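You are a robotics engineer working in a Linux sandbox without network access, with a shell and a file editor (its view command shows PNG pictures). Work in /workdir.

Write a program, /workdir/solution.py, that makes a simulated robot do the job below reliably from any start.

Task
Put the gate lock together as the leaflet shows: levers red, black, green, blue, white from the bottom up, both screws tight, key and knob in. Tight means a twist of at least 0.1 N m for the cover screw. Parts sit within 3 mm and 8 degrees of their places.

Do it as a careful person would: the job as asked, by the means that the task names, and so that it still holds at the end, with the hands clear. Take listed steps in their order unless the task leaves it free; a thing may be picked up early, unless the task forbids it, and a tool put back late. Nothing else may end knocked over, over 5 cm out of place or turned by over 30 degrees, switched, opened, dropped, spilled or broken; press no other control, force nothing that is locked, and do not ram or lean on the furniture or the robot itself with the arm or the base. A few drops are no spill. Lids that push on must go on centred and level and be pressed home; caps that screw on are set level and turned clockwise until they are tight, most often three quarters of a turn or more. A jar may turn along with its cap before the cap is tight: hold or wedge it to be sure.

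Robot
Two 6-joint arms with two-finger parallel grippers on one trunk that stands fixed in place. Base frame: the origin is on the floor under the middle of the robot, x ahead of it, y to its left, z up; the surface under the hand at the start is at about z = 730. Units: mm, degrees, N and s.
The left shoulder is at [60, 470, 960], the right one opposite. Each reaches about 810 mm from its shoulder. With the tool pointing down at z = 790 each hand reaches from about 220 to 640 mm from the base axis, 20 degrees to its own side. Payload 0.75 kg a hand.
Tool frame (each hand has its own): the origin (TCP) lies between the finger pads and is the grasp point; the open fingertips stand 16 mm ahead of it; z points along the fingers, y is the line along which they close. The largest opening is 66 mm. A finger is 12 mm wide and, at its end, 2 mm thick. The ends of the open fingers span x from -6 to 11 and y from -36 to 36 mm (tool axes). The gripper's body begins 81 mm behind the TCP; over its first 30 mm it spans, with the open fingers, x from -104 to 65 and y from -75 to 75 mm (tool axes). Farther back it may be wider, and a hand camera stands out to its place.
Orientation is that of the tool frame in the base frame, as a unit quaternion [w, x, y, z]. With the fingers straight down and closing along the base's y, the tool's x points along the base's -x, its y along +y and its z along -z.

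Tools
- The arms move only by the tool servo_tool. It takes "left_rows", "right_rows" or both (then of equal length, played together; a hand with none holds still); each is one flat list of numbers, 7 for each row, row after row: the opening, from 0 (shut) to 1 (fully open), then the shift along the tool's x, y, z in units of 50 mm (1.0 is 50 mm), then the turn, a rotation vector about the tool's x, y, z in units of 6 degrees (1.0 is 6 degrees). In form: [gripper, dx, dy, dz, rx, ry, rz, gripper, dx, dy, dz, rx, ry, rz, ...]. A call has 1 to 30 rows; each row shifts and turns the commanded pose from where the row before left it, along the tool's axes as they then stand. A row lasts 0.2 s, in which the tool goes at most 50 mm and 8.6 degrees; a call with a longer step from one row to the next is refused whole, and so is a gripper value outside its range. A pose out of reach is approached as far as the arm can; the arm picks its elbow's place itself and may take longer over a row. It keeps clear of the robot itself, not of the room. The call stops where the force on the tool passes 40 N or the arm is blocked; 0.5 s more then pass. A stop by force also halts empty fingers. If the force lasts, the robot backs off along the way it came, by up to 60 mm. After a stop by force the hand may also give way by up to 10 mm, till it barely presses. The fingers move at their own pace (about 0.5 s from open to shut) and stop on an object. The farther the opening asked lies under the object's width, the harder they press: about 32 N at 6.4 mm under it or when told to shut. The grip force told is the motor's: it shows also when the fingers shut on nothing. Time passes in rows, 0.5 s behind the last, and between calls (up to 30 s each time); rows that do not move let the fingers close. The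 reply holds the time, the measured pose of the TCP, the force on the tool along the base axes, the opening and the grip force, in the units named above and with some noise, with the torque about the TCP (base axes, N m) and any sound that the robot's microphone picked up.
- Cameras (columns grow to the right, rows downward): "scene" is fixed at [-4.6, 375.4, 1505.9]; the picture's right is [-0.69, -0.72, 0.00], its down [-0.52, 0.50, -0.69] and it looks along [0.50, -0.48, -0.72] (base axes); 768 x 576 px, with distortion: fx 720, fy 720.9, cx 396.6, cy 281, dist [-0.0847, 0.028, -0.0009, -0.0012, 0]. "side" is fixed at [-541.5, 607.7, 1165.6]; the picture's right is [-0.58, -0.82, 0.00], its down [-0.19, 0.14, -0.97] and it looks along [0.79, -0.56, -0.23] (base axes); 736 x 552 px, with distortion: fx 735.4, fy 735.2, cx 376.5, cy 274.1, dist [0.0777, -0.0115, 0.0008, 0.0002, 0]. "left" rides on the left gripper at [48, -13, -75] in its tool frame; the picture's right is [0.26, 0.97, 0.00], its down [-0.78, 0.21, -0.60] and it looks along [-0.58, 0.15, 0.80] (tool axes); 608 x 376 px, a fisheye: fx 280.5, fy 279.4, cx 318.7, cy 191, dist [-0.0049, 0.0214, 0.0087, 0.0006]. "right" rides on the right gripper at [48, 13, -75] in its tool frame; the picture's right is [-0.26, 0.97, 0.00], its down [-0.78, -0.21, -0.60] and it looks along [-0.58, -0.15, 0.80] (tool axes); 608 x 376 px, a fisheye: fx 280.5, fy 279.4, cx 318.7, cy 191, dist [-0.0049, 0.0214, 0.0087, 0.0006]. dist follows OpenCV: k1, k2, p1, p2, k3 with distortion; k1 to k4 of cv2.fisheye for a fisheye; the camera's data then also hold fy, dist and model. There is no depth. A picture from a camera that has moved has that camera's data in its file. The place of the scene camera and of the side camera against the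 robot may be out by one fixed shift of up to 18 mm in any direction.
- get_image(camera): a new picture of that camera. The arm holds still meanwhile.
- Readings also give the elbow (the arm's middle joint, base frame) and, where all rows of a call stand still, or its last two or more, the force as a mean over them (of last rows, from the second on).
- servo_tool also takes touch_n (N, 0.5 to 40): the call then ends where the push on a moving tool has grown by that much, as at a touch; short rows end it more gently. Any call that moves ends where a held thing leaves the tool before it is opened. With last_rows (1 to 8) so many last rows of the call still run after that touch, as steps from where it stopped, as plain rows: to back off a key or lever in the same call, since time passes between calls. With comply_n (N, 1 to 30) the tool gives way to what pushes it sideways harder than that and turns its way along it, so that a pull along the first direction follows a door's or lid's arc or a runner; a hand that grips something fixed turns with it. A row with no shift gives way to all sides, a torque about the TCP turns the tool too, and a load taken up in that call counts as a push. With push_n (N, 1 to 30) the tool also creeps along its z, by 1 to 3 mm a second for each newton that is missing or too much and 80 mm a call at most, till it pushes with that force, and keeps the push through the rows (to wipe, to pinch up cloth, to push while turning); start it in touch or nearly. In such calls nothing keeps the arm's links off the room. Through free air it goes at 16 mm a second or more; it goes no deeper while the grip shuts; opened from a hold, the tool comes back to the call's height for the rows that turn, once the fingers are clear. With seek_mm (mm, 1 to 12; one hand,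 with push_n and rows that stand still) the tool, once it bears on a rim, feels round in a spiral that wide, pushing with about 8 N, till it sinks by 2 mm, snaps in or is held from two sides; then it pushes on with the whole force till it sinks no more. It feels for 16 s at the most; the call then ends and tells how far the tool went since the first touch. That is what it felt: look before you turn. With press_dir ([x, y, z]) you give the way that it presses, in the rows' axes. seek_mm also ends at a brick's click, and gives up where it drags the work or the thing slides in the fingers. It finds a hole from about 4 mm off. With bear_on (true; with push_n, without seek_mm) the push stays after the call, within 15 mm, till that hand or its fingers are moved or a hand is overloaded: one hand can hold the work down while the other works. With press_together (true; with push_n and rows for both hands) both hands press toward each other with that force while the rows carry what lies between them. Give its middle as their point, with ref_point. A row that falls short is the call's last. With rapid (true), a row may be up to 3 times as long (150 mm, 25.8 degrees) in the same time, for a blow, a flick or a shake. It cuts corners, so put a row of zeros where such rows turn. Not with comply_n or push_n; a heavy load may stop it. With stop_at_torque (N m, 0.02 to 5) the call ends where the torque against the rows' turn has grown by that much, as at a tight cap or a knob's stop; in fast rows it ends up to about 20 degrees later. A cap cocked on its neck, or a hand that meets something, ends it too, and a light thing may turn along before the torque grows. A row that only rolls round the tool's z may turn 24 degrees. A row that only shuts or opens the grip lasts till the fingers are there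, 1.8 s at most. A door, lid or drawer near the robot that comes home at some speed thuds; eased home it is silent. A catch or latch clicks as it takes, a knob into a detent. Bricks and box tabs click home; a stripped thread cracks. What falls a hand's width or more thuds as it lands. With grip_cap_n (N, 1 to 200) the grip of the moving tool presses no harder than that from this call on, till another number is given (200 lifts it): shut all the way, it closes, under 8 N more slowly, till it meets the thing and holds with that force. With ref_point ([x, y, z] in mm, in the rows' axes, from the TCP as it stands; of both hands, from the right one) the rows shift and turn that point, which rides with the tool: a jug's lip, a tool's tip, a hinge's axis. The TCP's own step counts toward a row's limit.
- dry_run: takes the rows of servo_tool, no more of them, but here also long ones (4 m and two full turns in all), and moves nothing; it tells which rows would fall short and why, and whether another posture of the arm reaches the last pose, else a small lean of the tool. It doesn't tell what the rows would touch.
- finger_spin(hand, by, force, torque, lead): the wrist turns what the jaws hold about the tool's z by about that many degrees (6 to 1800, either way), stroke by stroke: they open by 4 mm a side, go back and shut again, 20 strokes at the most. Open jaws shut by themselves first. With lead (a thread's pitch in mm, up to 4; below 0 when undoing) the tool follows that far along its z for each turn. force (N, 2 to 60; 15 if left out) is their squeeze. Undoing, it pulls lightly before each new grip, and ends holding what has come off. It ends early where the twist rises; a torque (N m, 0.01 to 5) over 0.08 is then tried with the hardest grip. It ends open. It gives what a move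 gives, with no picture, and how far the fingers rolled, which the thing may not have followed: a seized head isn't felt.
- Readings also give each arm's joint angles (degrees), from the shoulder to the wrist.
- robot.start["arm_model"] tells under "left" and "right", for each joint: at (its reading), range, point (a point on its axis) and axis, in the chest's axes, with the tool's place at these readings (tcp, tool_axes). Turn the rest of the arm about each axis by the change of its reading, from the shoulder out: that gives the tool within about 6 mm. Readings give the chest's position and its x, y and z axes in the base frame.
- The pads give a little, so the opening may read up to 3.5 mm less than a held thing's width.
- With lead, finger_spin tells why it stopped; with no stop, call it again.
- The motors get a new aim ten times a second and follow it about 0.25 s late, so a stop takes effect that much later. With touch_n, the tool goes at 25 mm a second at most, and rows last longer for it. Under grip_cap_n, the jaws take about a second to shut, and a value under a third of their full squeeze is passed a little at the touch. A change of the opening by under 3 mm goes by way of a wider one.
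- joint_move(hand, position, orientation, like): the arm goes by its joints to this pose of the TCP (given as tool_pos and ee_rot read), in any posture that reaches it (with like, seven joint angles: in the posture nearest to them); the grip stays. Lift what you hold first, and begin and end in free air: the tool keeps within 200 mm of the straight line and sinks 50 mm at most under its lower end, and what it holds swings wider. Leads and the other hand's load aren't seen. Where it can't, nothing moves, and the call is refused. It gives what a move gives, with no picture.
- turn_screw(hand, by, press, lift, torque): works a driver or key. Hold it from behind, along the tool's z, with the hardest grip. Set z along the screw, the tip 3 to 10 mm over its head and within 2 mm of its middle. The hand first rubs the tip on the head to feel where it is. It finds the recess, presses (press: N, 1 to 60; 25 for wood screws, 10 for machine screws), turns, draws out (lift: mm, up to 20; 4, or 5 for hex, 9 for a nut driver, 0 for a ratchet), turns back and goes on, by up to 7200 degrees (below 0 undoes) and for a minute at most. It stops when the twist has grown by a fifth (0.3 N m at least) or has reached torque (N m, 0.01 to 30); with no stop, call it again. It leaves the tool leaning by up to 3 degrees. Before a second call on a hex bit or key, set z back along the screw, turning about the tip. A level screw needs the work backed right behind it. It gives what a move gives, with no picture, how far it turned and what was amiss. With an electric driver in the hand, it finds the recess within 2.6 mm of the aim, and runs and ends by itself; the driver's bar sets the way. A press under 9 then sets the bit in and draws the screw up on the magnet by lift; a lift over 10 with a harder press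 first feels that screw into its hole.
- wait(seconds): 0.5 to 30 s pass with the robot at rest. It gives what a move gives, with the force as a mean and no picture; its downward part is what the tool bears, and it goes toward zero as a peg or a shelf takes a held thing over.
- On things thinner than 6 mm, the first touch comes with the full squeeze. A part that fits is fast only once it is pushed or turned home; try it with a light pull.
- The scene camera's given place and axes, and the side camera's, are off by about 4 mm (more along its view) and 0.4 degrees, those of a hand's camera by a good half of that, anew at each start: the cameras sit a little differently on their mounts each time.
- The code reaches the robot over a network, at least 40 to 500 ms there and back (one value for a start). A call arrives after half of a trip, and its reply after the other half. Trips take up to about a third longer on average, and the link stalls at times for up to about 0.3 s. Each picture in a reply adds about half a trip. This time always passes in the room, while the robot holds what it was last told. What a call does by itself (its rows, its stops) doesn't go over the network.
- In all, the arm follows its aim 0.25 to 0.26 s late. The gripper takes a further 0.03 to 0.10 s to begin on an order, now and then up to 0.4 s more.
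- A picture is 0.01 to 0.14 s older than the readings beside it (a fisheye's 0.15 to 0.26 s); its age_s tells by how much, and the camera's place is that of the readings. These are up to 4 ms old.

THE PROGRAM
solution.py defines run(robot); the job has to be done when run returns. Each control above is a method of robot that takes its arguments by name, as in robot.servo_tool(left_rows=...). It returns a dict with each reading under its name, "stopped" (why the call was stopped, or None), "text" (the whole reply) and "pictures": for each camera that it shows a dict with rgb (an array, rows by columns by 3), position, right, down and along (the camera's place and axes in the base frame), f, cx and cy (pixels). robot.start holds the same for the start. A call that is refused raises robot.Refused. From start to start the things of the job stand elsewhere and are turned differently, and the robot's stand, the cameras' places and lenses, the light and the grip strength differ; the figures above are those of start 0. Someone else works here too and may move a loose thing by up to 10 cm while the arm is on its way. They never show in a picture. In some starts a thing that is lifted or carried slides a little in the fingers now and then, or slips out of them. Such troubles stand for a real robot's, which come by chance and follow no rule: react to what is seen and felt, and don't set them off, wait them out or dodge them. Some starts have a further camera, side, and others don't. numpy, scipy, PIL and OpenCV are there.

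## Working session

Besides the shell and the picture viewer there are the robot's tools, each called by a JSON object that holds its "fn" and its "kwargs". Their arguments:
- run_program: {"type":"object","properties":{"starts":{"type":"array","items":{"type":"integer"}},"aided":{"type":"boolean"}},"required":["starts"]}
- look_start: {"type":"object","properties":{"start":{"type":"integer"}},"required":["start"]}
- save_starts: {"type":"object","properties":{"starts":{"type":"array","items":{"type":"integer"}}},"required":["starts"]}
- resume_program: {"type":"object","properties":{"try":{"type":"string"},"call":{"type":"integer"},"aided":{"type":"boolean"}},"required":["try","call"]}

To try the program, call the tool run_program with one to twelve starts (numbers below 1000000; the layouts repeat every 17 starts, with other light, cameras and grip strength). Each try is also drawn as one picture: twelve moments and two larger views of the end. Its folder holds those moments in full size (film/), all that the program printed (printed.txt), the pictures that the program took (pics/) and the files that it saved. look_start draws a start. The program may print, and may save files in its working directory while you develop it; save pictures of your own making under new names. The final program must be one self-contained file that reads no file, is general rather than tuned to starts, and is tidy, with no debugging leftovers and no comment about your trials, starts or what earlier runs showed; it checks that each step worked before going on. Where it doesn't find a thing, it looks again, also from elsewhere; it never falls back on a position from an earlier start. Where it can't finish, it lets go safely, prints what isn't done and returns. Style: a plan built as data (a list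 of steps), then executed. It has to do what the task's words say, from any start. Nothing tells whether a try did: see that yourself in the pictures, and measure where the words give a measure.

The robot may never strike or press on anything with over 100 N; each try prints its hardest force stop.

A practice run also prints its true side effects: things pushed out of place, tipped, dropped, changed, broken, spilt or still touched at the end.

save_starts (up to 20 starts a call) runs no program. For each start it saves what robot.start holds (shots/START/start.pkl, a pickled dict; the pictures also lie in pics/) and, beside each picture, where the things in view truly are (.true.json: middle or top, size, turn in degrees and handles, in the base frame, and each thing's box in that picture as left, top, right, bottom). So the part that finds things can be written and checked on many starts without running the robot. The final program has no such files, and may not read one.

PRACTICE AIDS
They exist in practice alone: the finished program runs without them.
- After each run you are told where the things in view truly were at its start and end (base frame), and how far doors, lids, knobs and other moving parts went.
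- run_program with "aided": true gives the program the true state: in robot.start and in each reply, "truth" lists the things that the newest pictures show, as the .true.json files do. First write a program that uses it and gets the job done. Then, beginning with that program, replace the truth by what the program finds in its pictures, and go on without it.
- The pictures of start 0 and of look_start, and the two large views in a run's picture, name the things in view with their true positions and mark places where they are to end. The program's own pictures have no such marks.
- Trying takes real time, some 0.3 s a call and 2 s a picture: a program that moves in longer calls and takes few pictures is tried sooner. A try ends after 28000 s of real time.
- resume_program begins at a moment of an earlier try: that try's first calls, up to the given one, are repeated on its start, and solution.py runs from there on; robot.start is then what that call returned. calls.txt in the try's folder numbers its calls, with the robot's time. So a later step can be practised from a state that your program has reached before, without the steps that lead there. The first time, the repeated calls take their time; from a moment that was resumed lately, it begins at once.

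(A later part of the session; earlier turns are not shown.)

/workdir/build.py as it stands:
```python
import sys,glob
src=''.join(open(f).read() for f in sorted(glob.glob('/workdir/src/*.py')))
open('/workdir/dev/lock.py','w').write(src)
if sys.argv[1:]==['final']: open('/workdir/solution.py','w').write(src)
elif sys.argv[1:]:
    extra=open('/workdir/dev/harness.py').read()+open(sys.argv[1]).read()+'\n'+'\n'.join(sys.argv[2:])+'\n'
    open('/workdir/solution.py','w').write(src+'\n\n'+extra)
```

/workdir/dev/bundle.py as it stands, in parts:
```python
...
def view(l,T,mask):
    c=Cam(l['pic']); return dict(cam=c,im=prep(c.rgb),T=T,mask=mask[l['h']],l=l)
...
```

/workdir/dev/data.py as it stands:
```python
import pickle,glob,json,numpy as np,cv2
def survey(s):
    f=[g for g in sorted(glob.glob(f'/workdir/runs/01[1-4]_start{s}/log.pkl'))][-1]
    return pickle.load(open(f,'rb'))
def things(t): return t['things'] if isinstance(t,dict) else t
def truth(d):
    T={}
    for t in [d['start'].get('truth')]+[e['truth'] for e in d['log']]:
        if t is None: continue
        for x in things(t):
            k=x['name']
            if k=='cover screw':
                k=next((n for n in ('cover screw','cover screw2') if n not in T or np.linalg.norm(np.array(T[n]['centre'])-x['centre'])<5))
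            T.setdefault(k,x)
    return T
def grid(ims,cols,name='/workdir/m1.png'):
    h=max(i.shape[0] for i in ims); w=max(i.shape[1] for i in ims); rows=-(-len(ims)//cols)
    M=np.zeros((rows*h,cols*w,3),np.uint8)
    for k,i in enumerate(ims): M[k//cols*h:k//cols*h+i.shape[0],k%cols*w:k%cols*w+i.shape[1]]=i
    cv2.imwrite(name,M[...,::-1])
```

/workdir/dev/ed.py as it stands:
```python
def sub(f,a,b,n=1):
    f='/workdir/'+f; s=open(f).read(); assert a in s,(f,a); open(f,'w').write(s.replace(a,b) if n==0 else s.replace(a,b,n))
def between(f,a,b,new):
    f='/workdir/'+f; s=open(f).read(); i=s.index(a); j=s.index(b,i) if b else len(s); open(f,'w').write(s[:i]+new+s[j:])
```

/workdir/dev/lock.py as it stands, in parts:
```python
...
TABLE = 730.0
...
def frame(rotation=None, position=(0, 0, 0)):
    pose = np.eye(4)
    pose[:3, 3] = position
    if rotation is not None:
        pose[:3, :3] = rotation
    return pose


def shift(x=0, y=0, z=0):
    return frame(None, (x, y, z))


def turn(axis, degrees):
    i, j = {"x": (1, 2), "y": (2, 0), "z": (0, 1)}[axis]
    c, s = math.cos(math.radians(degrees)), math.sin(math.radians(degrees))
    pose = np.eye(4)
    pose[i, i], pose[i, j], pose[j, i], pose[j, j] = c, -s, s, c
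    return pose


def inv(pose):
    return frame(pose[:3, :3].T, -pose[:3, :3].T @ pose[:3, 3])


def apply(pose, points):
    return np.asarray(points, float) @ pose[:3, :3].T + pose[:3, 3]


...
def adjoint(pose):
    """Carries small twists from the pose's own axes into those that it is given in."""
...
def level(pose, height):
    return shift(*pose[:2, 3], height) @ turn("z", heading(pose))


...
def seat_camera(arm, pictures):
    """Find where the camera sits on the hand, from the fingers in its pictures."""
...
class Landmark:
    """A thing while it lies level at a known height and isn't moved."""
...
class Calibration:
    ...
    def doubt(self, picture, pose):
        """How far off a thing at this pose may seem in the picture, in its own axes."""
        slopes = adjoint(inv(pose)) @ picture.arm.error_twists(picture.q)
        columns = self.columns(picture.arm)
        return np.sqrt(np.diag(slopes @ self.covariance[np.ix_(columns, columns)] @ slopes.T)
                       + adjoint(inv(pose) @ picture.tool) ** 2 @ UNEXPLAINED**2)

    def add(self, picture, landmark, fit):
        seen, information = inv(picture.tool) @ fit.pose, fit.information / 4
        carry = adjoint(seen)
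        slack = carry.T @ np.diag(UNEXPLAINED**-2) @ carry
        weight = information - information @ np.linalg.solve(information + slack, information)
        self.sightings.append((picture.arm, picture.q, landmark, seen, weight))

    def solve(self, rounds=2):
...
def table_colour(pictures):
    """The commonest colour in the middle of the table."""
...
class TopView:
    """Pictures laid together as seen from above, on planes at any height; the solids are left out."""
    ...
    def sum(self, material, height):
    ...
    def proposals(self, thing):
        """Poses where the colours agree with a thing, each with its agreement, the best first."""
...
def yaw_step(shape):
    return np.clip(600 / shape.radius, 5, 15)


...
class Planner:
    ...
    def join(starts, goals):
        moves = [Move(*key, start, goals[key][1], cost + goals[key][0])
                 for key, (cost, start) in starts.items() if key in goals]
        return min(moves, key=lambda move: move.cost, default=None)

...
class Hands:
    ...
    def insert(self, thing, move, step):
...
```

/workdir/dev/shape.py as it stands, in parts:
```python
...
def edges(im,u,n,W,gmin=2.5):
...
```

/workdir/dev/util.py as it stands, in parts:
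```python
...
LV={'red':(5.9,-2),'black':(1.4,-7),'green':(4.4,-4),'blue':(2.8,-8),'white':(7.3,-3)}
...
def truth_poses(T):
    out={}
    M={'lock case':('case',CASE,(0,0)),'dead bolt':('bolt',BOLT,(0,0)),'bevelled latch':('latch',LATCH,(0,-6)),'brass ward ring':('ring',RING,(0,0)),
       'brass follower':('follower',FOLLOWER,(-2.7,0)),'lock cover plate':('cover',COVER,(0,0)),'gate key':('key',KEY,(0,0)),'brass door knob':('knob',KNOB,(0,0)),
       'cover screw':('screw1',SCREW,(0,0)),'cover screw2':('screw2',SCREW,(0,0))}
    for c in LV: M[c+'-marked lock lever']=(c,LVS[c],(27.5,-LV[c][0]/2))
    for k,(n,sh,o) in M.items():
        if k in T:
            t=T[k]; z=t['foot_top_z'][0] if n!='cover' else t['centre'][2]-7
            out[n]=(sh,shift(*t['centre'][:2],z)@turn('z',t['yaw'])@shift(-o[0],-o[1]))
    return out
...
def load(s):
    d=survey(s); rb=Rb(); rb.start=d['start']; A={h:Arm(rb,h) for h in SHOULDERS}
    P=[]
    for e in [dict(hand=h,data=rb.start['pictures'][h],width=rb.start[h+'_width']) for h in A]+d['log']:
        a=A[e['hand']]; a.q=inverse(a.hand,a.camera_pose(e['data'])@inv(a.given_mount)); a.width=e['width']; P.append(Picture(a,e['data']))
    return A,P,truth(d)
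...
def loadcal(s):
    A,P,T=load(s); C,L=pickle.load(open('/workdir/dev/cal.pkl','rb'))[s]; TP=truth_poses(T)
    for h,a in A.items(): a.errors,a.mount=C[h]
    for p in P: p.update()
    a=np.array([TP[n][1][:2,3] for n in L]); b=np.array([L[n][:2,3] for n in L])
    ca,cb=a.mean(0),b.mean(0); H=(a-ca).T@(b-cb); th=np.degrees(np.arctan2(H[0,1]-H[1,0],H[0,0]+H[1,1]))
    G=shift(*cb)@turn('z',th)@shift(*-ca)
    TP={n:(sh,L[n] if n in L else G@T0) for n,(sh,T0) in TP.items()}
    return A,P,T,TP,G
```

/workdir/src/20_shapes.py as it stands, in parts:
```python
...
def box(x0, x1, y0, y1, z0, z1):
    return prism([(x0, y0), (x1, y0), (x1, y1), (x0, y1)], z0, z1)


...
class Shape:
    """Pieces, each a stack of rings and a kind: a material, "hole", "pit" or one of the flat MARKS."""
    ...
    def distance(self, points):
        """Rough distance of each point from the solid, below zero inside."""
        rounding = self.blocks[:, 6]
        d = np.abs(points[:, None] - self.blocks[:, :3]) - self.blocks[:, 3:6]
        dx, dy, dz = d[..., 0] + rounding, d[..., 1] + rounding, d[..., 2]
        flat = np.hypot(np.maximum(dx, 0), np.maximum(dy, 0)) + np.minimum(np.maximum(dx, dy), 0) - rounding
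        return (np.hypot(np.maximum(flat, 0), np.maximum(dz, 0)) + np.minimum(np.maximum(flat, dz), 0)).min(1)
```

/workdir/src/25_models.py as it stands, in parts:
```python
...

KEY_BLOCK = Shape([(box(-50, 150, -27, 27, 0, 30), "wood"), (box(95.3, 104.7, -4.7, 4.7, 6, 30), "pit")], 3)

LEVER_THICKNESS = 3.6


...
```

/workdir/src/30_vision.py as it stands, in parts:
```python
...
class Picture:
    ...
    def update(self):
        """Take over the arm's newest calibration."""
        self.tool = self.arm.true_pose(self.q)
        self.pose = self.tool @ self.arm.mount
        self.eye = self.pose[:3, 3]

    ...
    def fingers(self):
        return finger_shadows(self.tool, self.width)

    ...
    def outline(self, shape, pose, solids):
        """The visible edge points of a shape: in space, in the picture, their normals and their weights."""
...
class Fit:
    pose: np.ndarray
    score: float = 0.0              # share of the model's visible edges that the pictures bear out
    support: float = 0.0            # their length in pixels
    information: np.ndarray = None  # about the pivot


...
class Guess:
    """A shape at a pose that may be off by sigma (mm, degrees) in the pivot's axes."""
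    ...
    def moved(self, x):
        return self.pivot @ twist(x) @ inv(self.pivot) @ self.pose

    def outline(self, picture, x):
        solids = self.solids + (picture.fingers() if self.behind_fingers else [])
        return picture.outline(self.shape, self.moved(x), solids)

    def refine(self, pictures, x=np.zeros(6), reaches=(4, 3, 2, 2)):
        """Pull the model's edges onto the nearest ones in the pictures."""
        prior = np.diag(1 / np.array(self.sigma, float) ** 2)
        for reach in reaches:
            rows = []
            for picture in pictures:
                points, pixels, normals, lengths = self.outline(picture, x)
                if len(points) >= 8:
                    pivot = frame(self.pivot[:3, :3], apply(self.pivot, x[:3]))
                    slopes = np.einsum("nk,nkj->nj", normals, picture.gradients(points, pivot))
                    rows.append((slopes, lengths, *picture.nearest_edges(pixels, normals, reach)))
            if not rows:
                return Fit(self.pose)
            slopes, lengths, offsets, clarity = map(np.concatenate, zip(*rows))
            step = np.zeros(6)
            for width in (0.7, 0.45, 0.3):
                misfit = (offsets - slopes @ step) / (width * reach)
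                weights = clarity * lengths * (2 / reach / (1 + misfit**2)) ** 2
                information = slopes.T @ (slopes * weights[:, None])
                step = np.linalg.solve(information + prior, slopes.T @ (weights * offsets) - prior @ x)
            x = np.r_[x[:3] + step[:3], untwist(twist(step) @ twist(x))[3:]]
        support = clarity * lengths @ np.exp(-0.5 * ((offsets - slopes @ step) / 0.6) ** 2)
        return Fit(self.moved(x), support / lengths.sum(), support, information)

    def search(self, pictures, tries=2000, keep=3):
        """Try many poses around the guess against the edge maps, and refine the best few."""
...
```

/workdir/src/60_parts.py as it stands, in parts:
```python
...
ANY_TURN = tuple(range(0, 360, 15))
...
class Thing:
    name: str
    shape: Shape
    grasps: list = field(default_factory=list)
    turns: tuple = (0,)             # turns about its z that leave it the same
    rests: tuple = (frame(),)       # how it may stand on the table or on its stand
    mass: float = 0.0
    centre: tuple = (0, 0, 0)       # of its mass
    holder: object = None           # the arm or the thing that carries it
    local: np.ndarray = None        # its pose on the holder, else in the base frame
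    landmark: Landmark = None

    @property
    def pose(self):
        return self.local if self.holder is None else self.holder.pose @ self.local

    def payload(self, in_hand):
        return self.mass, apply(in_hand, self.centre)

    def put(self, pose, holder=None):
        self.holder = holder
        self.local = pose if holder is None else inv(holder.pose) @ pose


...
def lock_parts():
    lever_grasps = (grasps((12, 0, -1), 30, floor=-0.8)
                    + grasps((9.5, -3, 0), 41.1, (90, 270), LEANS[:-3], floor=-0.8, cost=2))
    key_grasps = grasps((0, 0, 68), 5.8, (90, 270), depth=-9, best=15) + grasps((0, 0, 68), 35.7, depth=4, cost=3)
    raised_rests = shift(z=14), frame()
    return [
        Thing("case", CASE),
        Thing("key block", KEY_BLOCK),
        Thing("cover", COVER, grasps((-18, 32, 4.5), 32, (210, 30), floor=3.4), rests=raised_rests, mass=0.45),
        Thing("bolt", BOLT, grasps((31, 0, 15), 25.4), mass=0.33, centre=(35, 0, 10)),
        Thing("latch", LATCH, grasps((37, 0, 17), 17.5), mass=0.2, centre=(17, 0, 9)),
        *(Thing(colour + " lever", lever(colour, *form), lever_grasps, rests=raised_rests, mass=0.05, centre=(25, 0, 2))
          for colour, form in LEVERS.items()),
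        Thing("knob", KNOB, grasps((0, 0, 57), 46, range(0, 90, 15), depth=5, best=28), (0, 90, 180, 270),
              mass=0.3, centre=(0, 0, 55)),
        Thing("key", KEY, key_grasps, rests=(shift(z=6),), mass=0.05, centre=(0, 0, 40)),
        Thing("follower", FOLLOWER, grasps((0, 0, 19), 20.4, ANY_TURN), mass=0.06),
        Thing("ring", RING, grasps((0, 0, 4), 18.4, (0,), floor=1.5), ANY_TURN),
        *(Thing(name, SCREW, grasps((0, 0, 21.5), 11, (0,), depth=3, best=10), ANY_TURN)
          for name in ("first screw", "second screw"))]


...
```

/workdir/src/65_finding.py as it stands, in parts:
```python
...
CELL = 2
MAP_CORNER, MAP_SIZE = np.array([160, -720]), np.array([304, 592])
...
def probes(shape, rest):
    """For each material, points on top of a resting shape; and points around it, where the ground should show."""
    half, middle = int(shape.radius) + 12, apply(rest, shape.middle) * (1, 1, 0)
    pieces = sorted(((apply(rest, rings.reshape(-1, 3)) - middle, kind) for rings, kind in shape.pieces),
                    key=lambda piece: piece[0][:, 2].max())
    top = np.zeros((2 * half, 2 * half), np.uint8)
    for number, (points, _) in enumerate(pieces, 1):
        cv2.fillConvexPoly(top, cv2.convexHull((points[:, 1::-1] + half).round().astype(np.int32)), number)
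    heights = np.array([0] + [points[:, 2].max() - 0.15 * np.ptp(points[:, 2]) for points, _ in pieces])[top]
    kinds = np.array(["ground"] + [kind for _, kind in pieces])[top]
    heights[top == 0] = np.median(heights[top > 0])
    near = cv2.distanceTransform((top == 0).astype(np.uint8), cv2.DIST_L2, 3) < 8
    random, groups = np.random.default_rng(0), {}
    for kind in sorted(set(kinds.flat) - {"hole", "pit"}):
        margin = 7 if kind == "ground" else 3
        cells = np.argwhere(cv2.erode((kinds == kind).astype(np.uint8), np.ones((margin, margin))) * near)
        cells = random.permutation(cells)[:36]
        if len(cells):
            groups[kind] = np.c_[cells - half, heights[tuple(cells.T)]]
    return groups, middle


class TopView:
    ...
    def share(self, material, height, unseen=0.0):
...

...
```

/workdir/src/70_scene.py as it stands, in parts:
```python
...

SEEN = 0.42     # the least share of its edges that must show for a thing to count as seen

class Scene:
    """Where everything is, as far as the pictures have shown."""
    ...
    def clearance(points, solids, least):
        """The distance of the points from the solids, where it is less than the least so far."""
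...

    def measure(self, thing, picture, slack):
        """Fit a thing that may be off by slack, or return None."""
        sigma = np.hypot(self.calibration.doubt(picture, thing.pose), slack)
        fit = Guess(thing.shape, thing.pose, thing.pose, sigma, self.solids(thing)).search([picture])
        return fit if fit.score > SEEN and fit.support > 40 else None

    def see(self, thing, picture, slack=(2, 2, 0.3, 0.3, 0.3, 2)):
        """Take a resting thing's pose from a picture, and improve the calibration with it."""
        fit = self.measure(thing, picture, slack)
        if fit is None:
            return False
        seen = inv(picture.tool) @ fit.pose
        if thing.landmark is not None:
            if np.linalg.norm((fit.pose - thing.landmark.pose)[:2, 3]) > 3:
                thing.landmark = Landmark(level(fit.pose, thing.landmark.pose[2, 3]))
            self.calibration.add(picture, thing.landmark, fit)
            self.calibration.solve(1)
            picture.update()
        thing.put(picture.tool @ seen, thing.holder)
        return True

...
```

```bash
cd /workdir; export OMP_NUM_THREADS=1; python3 - <<'E'
import sys; sys.path.insert(0,'dev')
from ed import *
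f='src/70_scene.py'
sub(f,'''    def measure(self, thing, picture, slack):
        """Fit a thing that may be off by slack, or return None."""
        sigma = np.hypot(self.calibration.doubt(picture, thing.pose), slack)
        fit = Guess(thing.shape, thing.pose, thing.pose, sigma, self.solids(thing)).search([picture])
        return fit if fit.score > SEEN and fit.support > 40 else None
''','''    def guess(self, thing, pose, picture, slack):
        """A thing near a pose, off by slack about its middle and by what the calibration leaves open."""
        pivot = frame(pose[:3, :3] if pose[2, 2] > 0.9 else None, apply(pose, thing.shape.middle))
        sigma = np.hypot(self.calibration.doubt(picture, pivot), slack)
        return Guess(thing.shape, pose, pivot, sigma, self.solids(thing))

    def best_views(self, thing, pose, pictures):
        """The pictures that show a fair part of a thing at this pose, each with the length of its edges."""
        solids = self.solids(thing)
        views = [(picture.outline(thing.shape, pose, solids + picture.fingers())[3].sum(), picture)
                 for picture in pictures]
        most = max(length for length, _ in views)
        return sorted((view for view in views if view[0] > 0.2 * most), key=lambda view: -view[0])

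    def find(self, thing, pictures, wanted=lambda pose: True):
        """Look for a thing by its colours, and take the proposal that the edges bear out best."""
        slack = np.hypot((2.5, 2.5, 0.3, 0.3, 0.3, yaw_step(thing.shape) / 3), thing.wobble)
        tried, solids = [], self.solids(thing)
        for agreement, pose in TopView(pictures, solids).proposals(thing):
            corners = apply(pose, thing.shape.corners)
            if len(tried) == 8 or tried and agreement < 0.75 * tried[0][1]:
                break
            if (wanted(pose) and self.clearance(corners, solids, 0) > -4
                    and not any(thing.alike(pose, other) for _, _, other in tried)):
                views = self.best_views(thing, pose, pictures)[:3]
                support = sum(self.guess(thing, pose, picture, slack).search([picture], 1000, 2).support
                              for _, picture in views)
                tried.append((support / (40 + sum(length for length, _ in views)), agreement, pose))
        TRIED[thing.name] = tried
        score, _, pose = max(tried, key=lambda entry: entry[0] * entry[1], default=(0, 0, None))
        if score > FOUND:
            self.settle(thing, pose, pictures, slack)
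        return score > FOUND

    def settle(self, thing, pose, pictures, slack):
        """Fit a found thing in all pictures; a large one that lies level also calibrates the arms."""
        views = [picture for _, picture in self.best_views(thing, pose, pictures)]
        thing.landmark = None if np.any(thing.wobble) or pose[2, 2] < 0.9 else Landmark(pose)
        if thing.landmark is None or thing.shape.radius < 30:
            pose = self.guess(thing, pose, views[0], slack).search(views[:5]).pose
            thing.landmark = thing.landmark and Landmark(level(pose, thing.landmark.pose[2, 3]))
            return thing.put(pose)
        for picture in views:
            picture.update()
            guess = self.guess(thing, thing.landmark.pose, picture, slack)
            fit = guess.search([picture])
            if fit.score > 0.5 and fit.support > 100:
                self.calibration.add(picture, thing.landmark, guess, fit)
                self.calibration.solve(1)
        for picture in pictures:
            picture.update()
        for other in self.things.values():
            if other.landmark is not None and other.holder is None:
                other.put(other.landmark.pose)

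    def measure(self, thing, picture, slack):
        """Fit a thing that may be off by slack, or return None."""
        fit = self.guess(thing, thing.pose, picture, slack).search([picture])
        return fit if fit.score > SEEN and fit.support > 40 else None
''')
sub(f,'''SEEN = 0.42 ''','''FOUND = 0.3
TRIED = {}
SEEN = 0.42 ''')
sub(f,'''self.calibration.add(picture, thing.landmark, guess, fit)''','''self.calibration.add(picture, thing.landmark, fit)''')
sub(f,'''            guess = self.guess(thing, thing.landmark.pose, picture, slack)
            fit = guess.search([picture])
''','''            fit = self.guess(thing, thing.landmark.pose, picture, slack).search([picture])
''')
f='src/30_vision.py'
sub(f,'''    information: np.ndarray = None  # about the pivot''','''    information: np.ndarray = None  # about the shape's own axes''')
sub(f,'''        return Fit(self.moved(x), support / lengths.sum(), support, information)''','''        carry = adjoint(inv(pivot) @ self.moved(x))
        return Fit(self.moved(x), support / lengths.sum(), support, carry.T @ information @ carry)''')
f='src/60_parts.py'
sub(f,'''    mass: float = 0.0
''','''    wobble: tuple = 0               # how far from level and from its height it may rest
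    mass: float = 0.0
''')
sub(f,'''    def payload(self''','''    def alike(self, a, b):
        """Whether two poses differ by less than a fit can make up for."""
        points = self.shape.corners
        return any(np.abs(apply(a, points) - apply(b @ turn("z", degrees), points)).max() < 8 + self.shape.radius / 8
                   for degrees in self.turns)

    def payload(self''')
sub(f,'rests=raised_rests, mass=0.45','rests=raised_rests, wobble=(0, 0, 4, 4, 4, 0), mass=0.45')
sub(f,'(0, 90, 180, 270),\n','(0, 90, 180, 270), wobble=(0, 0, 4, 3, 3, 0),\n')
sub(f,'rests=(shift(z=6),)','rests=(shift(z=6),), wobble=(0, 0, 1, 2, 2, 0)')
E
python3 build.py; cd dev; cat > g4.py <<'E'
from util import *
import sys,lock
NM={'screw1':'first screw','screw2':'second screw',**{c:c+' lever' for c in LV}}
ORDER=['case',*[c+' lever' for c in LV],'cover','bolt','latch','key block','knob','key','follower','ring','first screw','second screw']
for s in map(int,sys.argv[1].split(',')):
    A,P,T=load(s); TP={NM.get(n,n):p for n,(sh,p) in truth_poses(T).items()}; TP['key block']=TP['key']@shift(z=-6)
    t=time.time()
    for a in A.values(): seat_camera(a,[p for p in P if p.arm is a])
    for p in P: p.update()
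    for a in A.values(): a.table_colour=table_colour([p for p in P if p.arm is a])
    sc=Scene(list(A.values())); out=[]
    for n in ORDER: sc.find(sc.things[n],P)
    L=[n for n in ORDER[:6]+['bolt','latch'] if sc.things[n].local is not None]
    a=np.array([TP[n][:2,3] for n in L]); b=np.array([sc.things[n].pose[:2,3] for n in L]); ok=np.linalg.norm(a-b,axis=1)<25; a,b=a[ok],b[ok]
    ca,cb=a.mean(0),b.mean(0); H=(a-ca).T@(b-cb); G=shift(*cb)@turn('z',np.degrees(np.arctan2(H[0,1]-H[1,0],H[0,0]+H[1,1])))@shift(*-ca)
    for n in ORDER:
        th=sc.things[n]; tg=[G@TP[k] for k in TP if k==n or 'screw' in n and 'screw' in k]
        def d(p):
            return min(np.linalg.norm(apply(p,th.shape.corners)-apply(q@turn('z',g),th.shape.corners),axis=1).mean() for q in tg for g in (th.turns if n!='knob' else ANY_TURN))
        tr=lock.TRIED[n]; lim=8+th.shape.radius/6
        good=max([a for a,c,p in tr if d(p)<lim],default=0); bad=max([a for a,c,p in tr if d(p)>=lim],default=0)
        e=99 if th.local is None else d(th.pose)
        out.append(f'{n[:3]} {good*100:.0f}/{bad*100:.0f}'+(f'!{e:.0f}' if e>2.5 else ''))
    print(s,' '.join(out),round(time.time()-t),flush=True)
    for p in P: p.materials=p.responses=None
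    for a in A.values(): a.robot=None
    pickle.dump((sc,P,G),open(f'sc{s}.pkl','wb'))
E
python3 g4.py 0,2,4,6,8,10,12,14,16 > o1 & python3 g4.py 1,3,5,7,9,11,13,15; wait; cat o1
```

```text
1 cas 65/45 red 76/64 bla 71/40 gre 72/34 blu 74/34 whi 74/47 cov 77/27 bol 71/50 lat 78/73 key 77/75 kno 68/21!3 key 0/25!99 fol 66/49 rin 64/0 fir 40/0 sec 38/0 29
3 cas 67/49 red 78/0 bla 78/72 gre 75/63 blu 84/68 whi 80/49 cov 68/29!4 bol 71/68 lat 69/34 key 78/73 kno 73/28 key 0/33!519 fol 61/54 rin 65/0 fir 44/0 sec 42/31 30
5 cas 81/50 red 84/80 bla 80/79 gre 77/66 blu 87/44 whi 87/57 cov 81/33 bol 73/57 lat 81/42 key 88/99!207 kno 72/29!3 key 0/35!649 fol 73/60 rin 65/33 fir 51/0 sec 42/0 30
7 cas 67/49 red 80/79 bla 86/83 gre 73/59 blu 80/57 whi 76/0 cov 80/30!4 bol 78/68 lat 78/39 key 81/75 kno 77/0!4 key 0/35!712 fol 68/58 rin 73/0 fir 52/0 sec 42/0 28
9 cas 57/41 red 81/77 bla 84/71 gre 68/65 blu 81/55 whi 82/52 cov 65/22 bol 67/49 lat 64/37 key 75/64 kno 71/0!3 key 0/43!533 fol 70/55 rin 64/0 fir 41/0 sec 41/30 26
11 cas 61/45 red 86/88 bla 79/44 gre 84/63 blu 77/44 whi 90/84 cov 77/30 bol 67/36 lat 75/39 key 83/104!207 kno 70/0!3 key 0/34!187 fol 63/54 rin 62/25 fir 45/0 sec 38/15 30
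13 cas 52/41 red 72/74 bla 78/30 gre 81/57 blu 76/77 whi 79/31 cov 60/25!3 bol 66/61 lat 71/54 key 69/48 kno 63/0!3 key 0/32!339 fol 69/52 rin 51/0 fir 48/0 sec 36/33 33
15 cas 0/57 red 86/79 bla 85/71 gre 81/63 blu 87/86 whi 82/60 cov 79/26!3 bol 73/41 lat 77/55 key 74/60 kno 76/0 key 0/25!99 fol 74/58 rin 68/0 fir 47/30 sec 39/30!3 35
0 cas 68/49 red 77/79 bla 85/40 gre 70/62 blu 80/57 whi 79/54 cov 79/30 bol 70/47 lat 85/42 key 76/72 kno 72/0!3 key 0/51!571 fol 71/55 rin 66/0 fir 49/31 sec 43/31 29
2 cas 67/48 red 73/67 bla 86/80 gre 66/57 blu 76/82 whi 69/28 cov 79/33 bol 69/47 lat 81/40 key 81/77 kno 72/0 key 0/46!542 fol 65/54 rin 67/25 fir 41/11 sec 41/27 32
4 cas 76/54 red 83/71 bla 78/32 gre 86/36 blu 86/89 whi 77/41 cov 78/28!3 bol 75/56 lat 81/43 key 68/54 kno 69/62!3 key 0/40!293 fol 77/56 rin 65/0 fir 45/0 sec 45/0 34
6 cas 71/53 red 80/75 bla 78/68 gre 78/65 blu 80/53 whi 82/54 cov 67/29!3 bol 73/46 lat 85/46 key 79/75 kno 76/0 key 0/35!649 fol 69/54 rin 61/0 fir 46/0 sec 41/0 29
8 cas 66/46 red 74/73 bla 85/73 gre 72/58 blu 76/77 whi 75/40 cov 70/26 bol 73/53 lat 74/30 key 77/77 kno 66/0 key 0/36!607 fol 66/53 rin 63/0 fir 50/23 sec 43/23 26
10 cas 0/30!99 red 0/73!14 bla 0/76!14 gre 53/69!14 blu 61/68!14 whi 55/70!14 cov 73/26!8 bol 66/63!3 lat 81/82 key 68/62!5 kno 69/0!5 key 0/36!56 fol 63/44!3 rin 62/30!4 fir 40/36 sec 0/36!247 32
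12 cas 73/55 red 76/77 bla 81/46 gre 73/64 blu 78/59 whi 80/54 cov 86/27 bol 70/42 lat 82/39 key 82/67 kno 78/0!4 key 0/38!268 fol 70/55 rin 72/0 fir 44/0 sec 47/32 31
14 cas 0/51!127 red 83/36 bla 82/66 gre 79/59 blu 89/59 whi 80/40 cov 76/28 bol 71/47 lat 83/44 key 86/70 kno 74/0!5 key 0/37!337 fol 66/51 rin 71/34 fir 42/0 sec 42/32 30
16 cas 72/51 red 81/76 bla 85/43 gre 70/66 blu 88/43 whi 83/53 cov 78/29!5 bol 72/71 lat 79/56 key 78/69 kno 75/0!3 key 0/44!536 fol 71/60 rin 71/0 fir 47/0 sec 47/26 28
```

```bash
cd /workdir; export OMP_NUM_THREADS=1; python3 - <<'E'
import sys; sys.path.insert(0,'dev')
from ed import *
f='src/70_scene.py'
between(f,'    def find(self','    def settle','''    def candidates(self, thing, pictures, wanted):
        """Distinct poses worth a closer look: in its stand, and where the colours agree and there is room."""
        solids, chosen = self.solids(thing), []
        for agreement, pose in TopView(pictures, solids).proposals(thing):
            if len(chosen) == 10 or chosen and agreement < 0.75 * chosen[0][0]:
                break
            near = [other for _, other in chosen if thing.distance(pose, other) < thing.shape.radius]
            if (len(near) < 4 and not any(thing.alike(pose, other) for other in near) and wanted(pose)
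                    and self.clearance(apply(pose, thing.shape.corners), solids, 0) > -4):
                chosen.append((agreement, pose))
        stand = self.things.get(thing.name + " block")
        if stand is not None and stand.local is not None:
            chosen += [(1, stand.pose @ turn("z", degrees) @ KEY_IN_BLOCK) for degrees in stand.turns]
        return chosen

    def find(self, thing, pictures, wanted=lambda pose: True):
        """Look for a thing, and take the candidate that its colours and edges bear out best."""
        slack = np.hypot((2.5, 2.5, 0.3, 0.3, 0.3, yaw_step(thing.shape) / 3), thing.wobble)
        tried = []
        for agreement, pose in self.candidates(thing, pictures, wanted):
            views = self.best_views(thing, pose, pictures)[:3]
            support = sum(self.guess(thing, pose, picture, slack).search([picture], keep=2).support
                          for _, picture in views)
            tried.append((support / (40 + sum(length for length, _ in views)), agreement, pose))
        TRIED[thing.name] = tried
        score, _, pose = max(tried, key=lambda entry: entry[0] * entry[1], default=(0, 0, None))
        if score > FOUND:
            self.settle(thing, pose, pictures, slack)
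        return score > FOUND

''')
f='src/60_parts.py'
sub(f,'''    def alike(self''','''    def distance(self, a, b):
        return np.linalg.norm((apply(a, self.shape.middle) - apply(b, self.shape.middle))[:2])

    def alike(self''')
sub(f,'Thing("key block", KEY_BLOCK)','Thing("key block", KEY_BLOCK, turns=(0, 180))')
sub(f,'rests=(shift(z=6),), wobble','rests=(), wobble')
between('src/25_models.py','KEY_BLOCK','\nLEVER_TH','''KEY_BLOCK = Shape([(box(-100, 100, -27, 27, 0, 30), "wood")], 3)
KEY_IN_BLOCK = shift(-50, 0, 6)
''')
sub('dev/g4.py',"TP['key']@shift(z=-6)","TP['key']@shift(50,0,-6)")
E
python3 build.py; cd dev;python3 g4.py 0,2,4,6,8,10,12,14,16 > o1 & python3 g4.py 1,3,5,7,9,11,13,15; wait; cat o1
```

```text
1 cas 66/48 red 76/64 bla 71/41 gre 72/34 blu 74/34 whi 74/46 cov 77/0 bol 71/40 lat 78/75 key 78/25 kno 68/21!3 key 71/15 fol 65/49 rin 64/0 fir 38/0 sec 38/0 26
3 cas 69/52 red 78/0 bla 78/79 gre 75/63 blu 84/39 whi 80/68 cov 68/0!4 bol 70/72 lat 69/33 key 78/61 kno 73/27 key 67/13 fol 62/52 rin 65/0 fir 44/16 sec 42/31 29
5 cas 81/55 red 84/80 bla 80/79 gre 77/66 blu 88/44 whi 87/31 cov 81/0 bol 73/39 lat 81/42 key 86/63 kno 72/29!3 key 78/20 fol 73/60 rin 65/35 fir 51/25 sec 39/25 29
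7 cas 66/47 red 80/79 bla 86/42 gre 73/59 blu 80/55 whi 76/0 cov 78/0!4 bol 78/61 lat 78/40 key 78/39 kno 77/0!4 key 75/15 fol 68/58 rin 73/0 fir 52/16 sec 42/16 26
9 cas 57/42 red 81/77 bla 84/71 gre 68/60 blu 81/38 whi 82/52 cov 65/0 bol 67/36 lat 64/37 key 70/20 kno 71/0!3 key 63/12 fol 70/55 rin 64/0 fir 41/0 sec 42/32 27
11 cas 62/47 red 86/88 bla 79/43 gre 83/41 blu 77/36 whi 90/83 cov 77/0 bol 66/36 lat 75/38 key 88/44 kno 70/0!3 key 76/17 fol 63/53 rin 62/26 fir 46/0 sec 38/15 30
13 cas 52/40 red 72/72 bla 78/30 gre 79/57 blu 76/54 whi 79/30 cov 60/0!3 bol 66/36 lat 71/54 key 68/36 kno 63/0!3 key 60/34 fol 69/50 rin 50/0 fir 48/0 sec 36/34 30
15 cas 0/57 red 86/79 bla 83/71 gre 81/63 blu 87/86 whi 82/60 cov 80/0!3 bol 73/39 lat 77/55 key 75/28 kno 76/0 key 72/18 fol 74/58 rin 68/0 fir 48/30 sec 38/30!3 25
0 cas 68/50 red 77/78 bla 85/40 gre 70/62 blu 80/57 whi 79/54 cov 79/0 bol 67/56 lat 85/41 key 75/30 kno 72/0!3 key 73/15 fol 71/47 rin 67/0 fir 49/31 sec 43/31 27
2 cas 68/48 red 73/68 bla 86/69 gre 66/57 blu 76/83 whi 69/29 cov 79/0 bol 69/37 lat 81/39 key 81/68 kno 72/0 key 64/14 fol 65/55 rin 67/25 fir 41/12 sec 44/26 26
4 cas 76/55 red 83/71 bla 78/48 gre 86/38 blu 86/89 whi 77/43 cov 78/0!3 bol 75/48 lat 81/43 key 0/38!79 kno 70/0!4 key 0/70!18 fol 76/53 rin 65/26 fir 44/0 sec 44/0 30
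6 cas 71/51 red 80/75 bla 78/68 gre 75/62 blu 80/53 whi 82/54 cov 67/24!3 bol 73/46 lat 89/47 key 78/65 kno 76/0 key 69/13 fol 69/51 rin 61/0 fir 46/0 sec 41/0 28
8 cas 63/46 red 74/73 bla 85/73 gre 72/58 blu 76/51 whi 75/38 cov 70/0 bol 73/39 lat 74/30 key 64/41 kno 67/0!3 key 73/14 fol 66/53 rin 63/0 fir 51/24 sec 43/24 27
10 cas 63/44 red 74/54 bla 76/40 gre 69/52 blu 66/0 whi 66/68 cov 74/0!8 bol 67/38 lat 82/51 key 71/37 kno 70/0!4 key 70/18 fol 63/47 rin 68/0 fir 44/0 sec 44/29!3 30
12 cas 73/55 red 76/77 bla 81/46 gre 73/62 blu 78/59 whi 80/54 cov 86/0 bol 70/42 lat 82/37 key 0/40!100 kno 73/0!4 key 0/77!18 fol 70/55 rin 73/29 fir 42/0 sec 47/33 31
14 cas 0/74 red 83/31 bla 82/65 gre 78/60 blu 90/61 whi 80/47 cov 78/0 bol 70/40 lat 83/0 key 82/35 kno 74/0!5 key 74/25 fol 66/46 rin 71/39 fir 40/0 sec 40/26 26
16 cas 72/51 red 81/76 bla 85/44 gre 70/63 blu 88/42 whi 83/53 cov 76/0!5 bol 72/40 lat 79/56 key 0/61 kno 76/0!3 key 69/12 fol 71/53 rin 71/0 fir 48/0 sec 48/26 27
```

```bash
cd /workdir; export OMP_NUM_THREADS=1; python3 - <<'E'
import sys; sys.path.insert(0,'dev')
from ed import *
f='src/65_finding.py'
sub(f,'''    kinds = np.array(["ground"] + [kind for _, kind in pieces])[top]
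''','''    ground = "table" if pieces[0][1] == "wood" else "ground"
    kinds = np.array([ground] + [kind for _, kind in pieces])[top]
''')
sub(f,'7 if kind == "ground" else 3','7 if kind == ground else 3')
open('/workdir/'+f,'a').write('''

class Clutter:
    """Whatever else stands on the table: low wooden stands, and higher things such as tools."""
    middle, radius = np.zeros(3), math.inf

    def __init__(self, view):
        seen = view.sum("anything", 12) > 0.05
        bare = cv2.medianBlur(np.maximum(view.share("table", 0), view.share("table", 12)), 3) > 0.5
        other = (seen & ~bare).astype(np.uint8)
        wooden = cv2.medianBlur(view.share("ground", 12), 5) > 0.5
        _, regions = cv2.connectedComponents(cv2.morphologyEx(other, cv2.MORPH_OPEN, np.ones((2, 2))))
        beyond = np.isin(regions, np.r_[0, regions[0], regions[-1], regions[:, 0], regions[:, -1]])
        self.gaps = {height: self.gap(~beyond & cells) for height, cells in ((14, wooden), (32, ~wooden))}
        self.room = self.gap(~bare)

    @staticmethod
    def gap(taken):
        return CELL * (cv2.distanceTransform((~taken).astype(np.uint8), cv2.DIST_L2, 3) - 0.5)

    @staticmethod
    def at(cells, points):
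        i, j = np.clip(np.round((points[:, :2] - MAP_CORNER) / CELL).astype(int), 0, MAP_SIZE - 1).T
        return cells[i, j]

    def distance(self, points):
        return np.min([np.maximum(self.at(gap, points), points[:, 2] - TABLE - height)
                       for height, gap in self.gaps.items()], 0)
''')
sub('dev/g4.py',"'key block','knob'","'knob','key block'")
E
python3 build.py; cd dev;python3 g4.py 0,2,4,6,8,10,12,14,16 > o1 & python3 g4.py 1,3,5,7,9,11,13,15 >o2; wait; cat o1 o2 | sed 's/ red.*lat/ lat/'
cat > g5.py <<'E'
from util import *
import sys
ims=[]
for s in map(int,sys.argv[1].split(',')):
    sc,P,G=pickle.load(open(f'sc{s}.pkl','rb')); C=Clutter(TopView(P,sc.solids()))
    im=np.zeros((*MAP_SIZE,3),np.uint8); im[C.room>0]=90; im[C.gaps[14]<0]=(200,130,50); im[C.gaps[32]<0]=(255,0,0)
    for th in sc.things.values():
        if th.local is not None:
            i,j=np.clip(np.round((apply(th.pose,th.shape.points)[:,:2]-MAP_CORNER)/CELL).astype(int),0,MAP_SIZE-1).T; im[i,j]=(0,255,255)
    ims.append(cv2.putText(im[::-1,::-1].copy(),str(s),(5,20),0,.7,(255,255,0),2))
grid(ims,3)
E
rm ../m1.png; python3 g5.py 0,1,2,3,4,6,8,9,10,11,12,13,14,15,16
```

```text
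0 cas 68/50 lat 85/41 kno 72/0!3 key 74/55 key 73/14 fol 71/47 rin 67/0 fir 49/31 sec 43/31 28
2 cas 68/48 lat 81/39 kno 72/0 key 79/23 key 64/14 fol 65/54 rin 67/25 fir 41/8 sec 46/26 32
4 cas 76/55 lat 81/43 kno 69/31!3 key 80/34 key 71/17 fol 76/53 rin 65/0 fir 44/0 sec 44/0 27
6 cas 71/51 lat 89/47 kno 76/0 key 79/45 key 69/14 fol 69/51 rin 62/0 fir 46/0 sec 41/0 25
8 cas 63/46 lat 74/30 kno 67/0 key 73/61 key 74/14 fol 66/53 rin 63/0 fir 51/24 sec 43/24 29
10 cas 63/44 lat 82/51 kno 69/0!5 key 69/49 key 70/16!3 fol 63/47 rin 68/0 fir 45/0 sec 45/29!3 29
12 cas 73/55 lat 82/37 kno 72/0!4 key 85/49 key 77/30 fol 70/51 rin 72/0 fir 41/0 sec 47/33 30
14 cas 0/74 lat 83/0 kno 68/0!5 key 85/39 key 74/26 fol 66/50 rin 71/39 fir 40/0 sec 40/31 31
16 cas 72/51 lat 79/56 kno 73/0!3 key 78/40 key 69/11 fol 71/53 rin 71/0 fir 47/0 sec 47/28 27
1 cas 66/48 lat 78/75 kno 60/22!4 key 79/25 key 71/14 fol 65/48 rin 64/0 fir 40/0 sec 32/0 27
3 cas 69/52 lat 69/33 kno 73/26 key 78/30 key 67/13 fol 73/52 rin 65/0 fir 44/16 sec 42/31 29
5 cas 81/55 lat 81/42 kno 71/30 key 83/62 key 79/22 fol 73/60 rin 65/32 fir 51/25 sec 41/25 24
7 cas 66/47 lat 78/40 kno 78/0!4 key 79/39 key 75/15 fol 68/58 rin 73/0 fir 53/16 sec 42/16 25
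9 cas 57/42 lat 64/37 kno 71/0!3 key 74/23 key 63/12 fol 70/55 rin 64/0 fir 41/0 sec 41/32 26
11 cas 62/47 lat 75/38 kno 70/22!3 key 82/31 key 76/18 fol 63/53 rin 62/25 fir 45/0 sec 37/12 28
13 cas 52/40 lat 71/54 kno 55/0!3 key 74/31 key 60/34 fol 69/50 rin 51/0 fir 48/0 sec 36/33 29
15 cas 0/57 lat 77/55 kno 76/0 key 73/29 key 72/18 fol 74/58 rin 69/0 fir 47/29 sec 38/29!3 30
```

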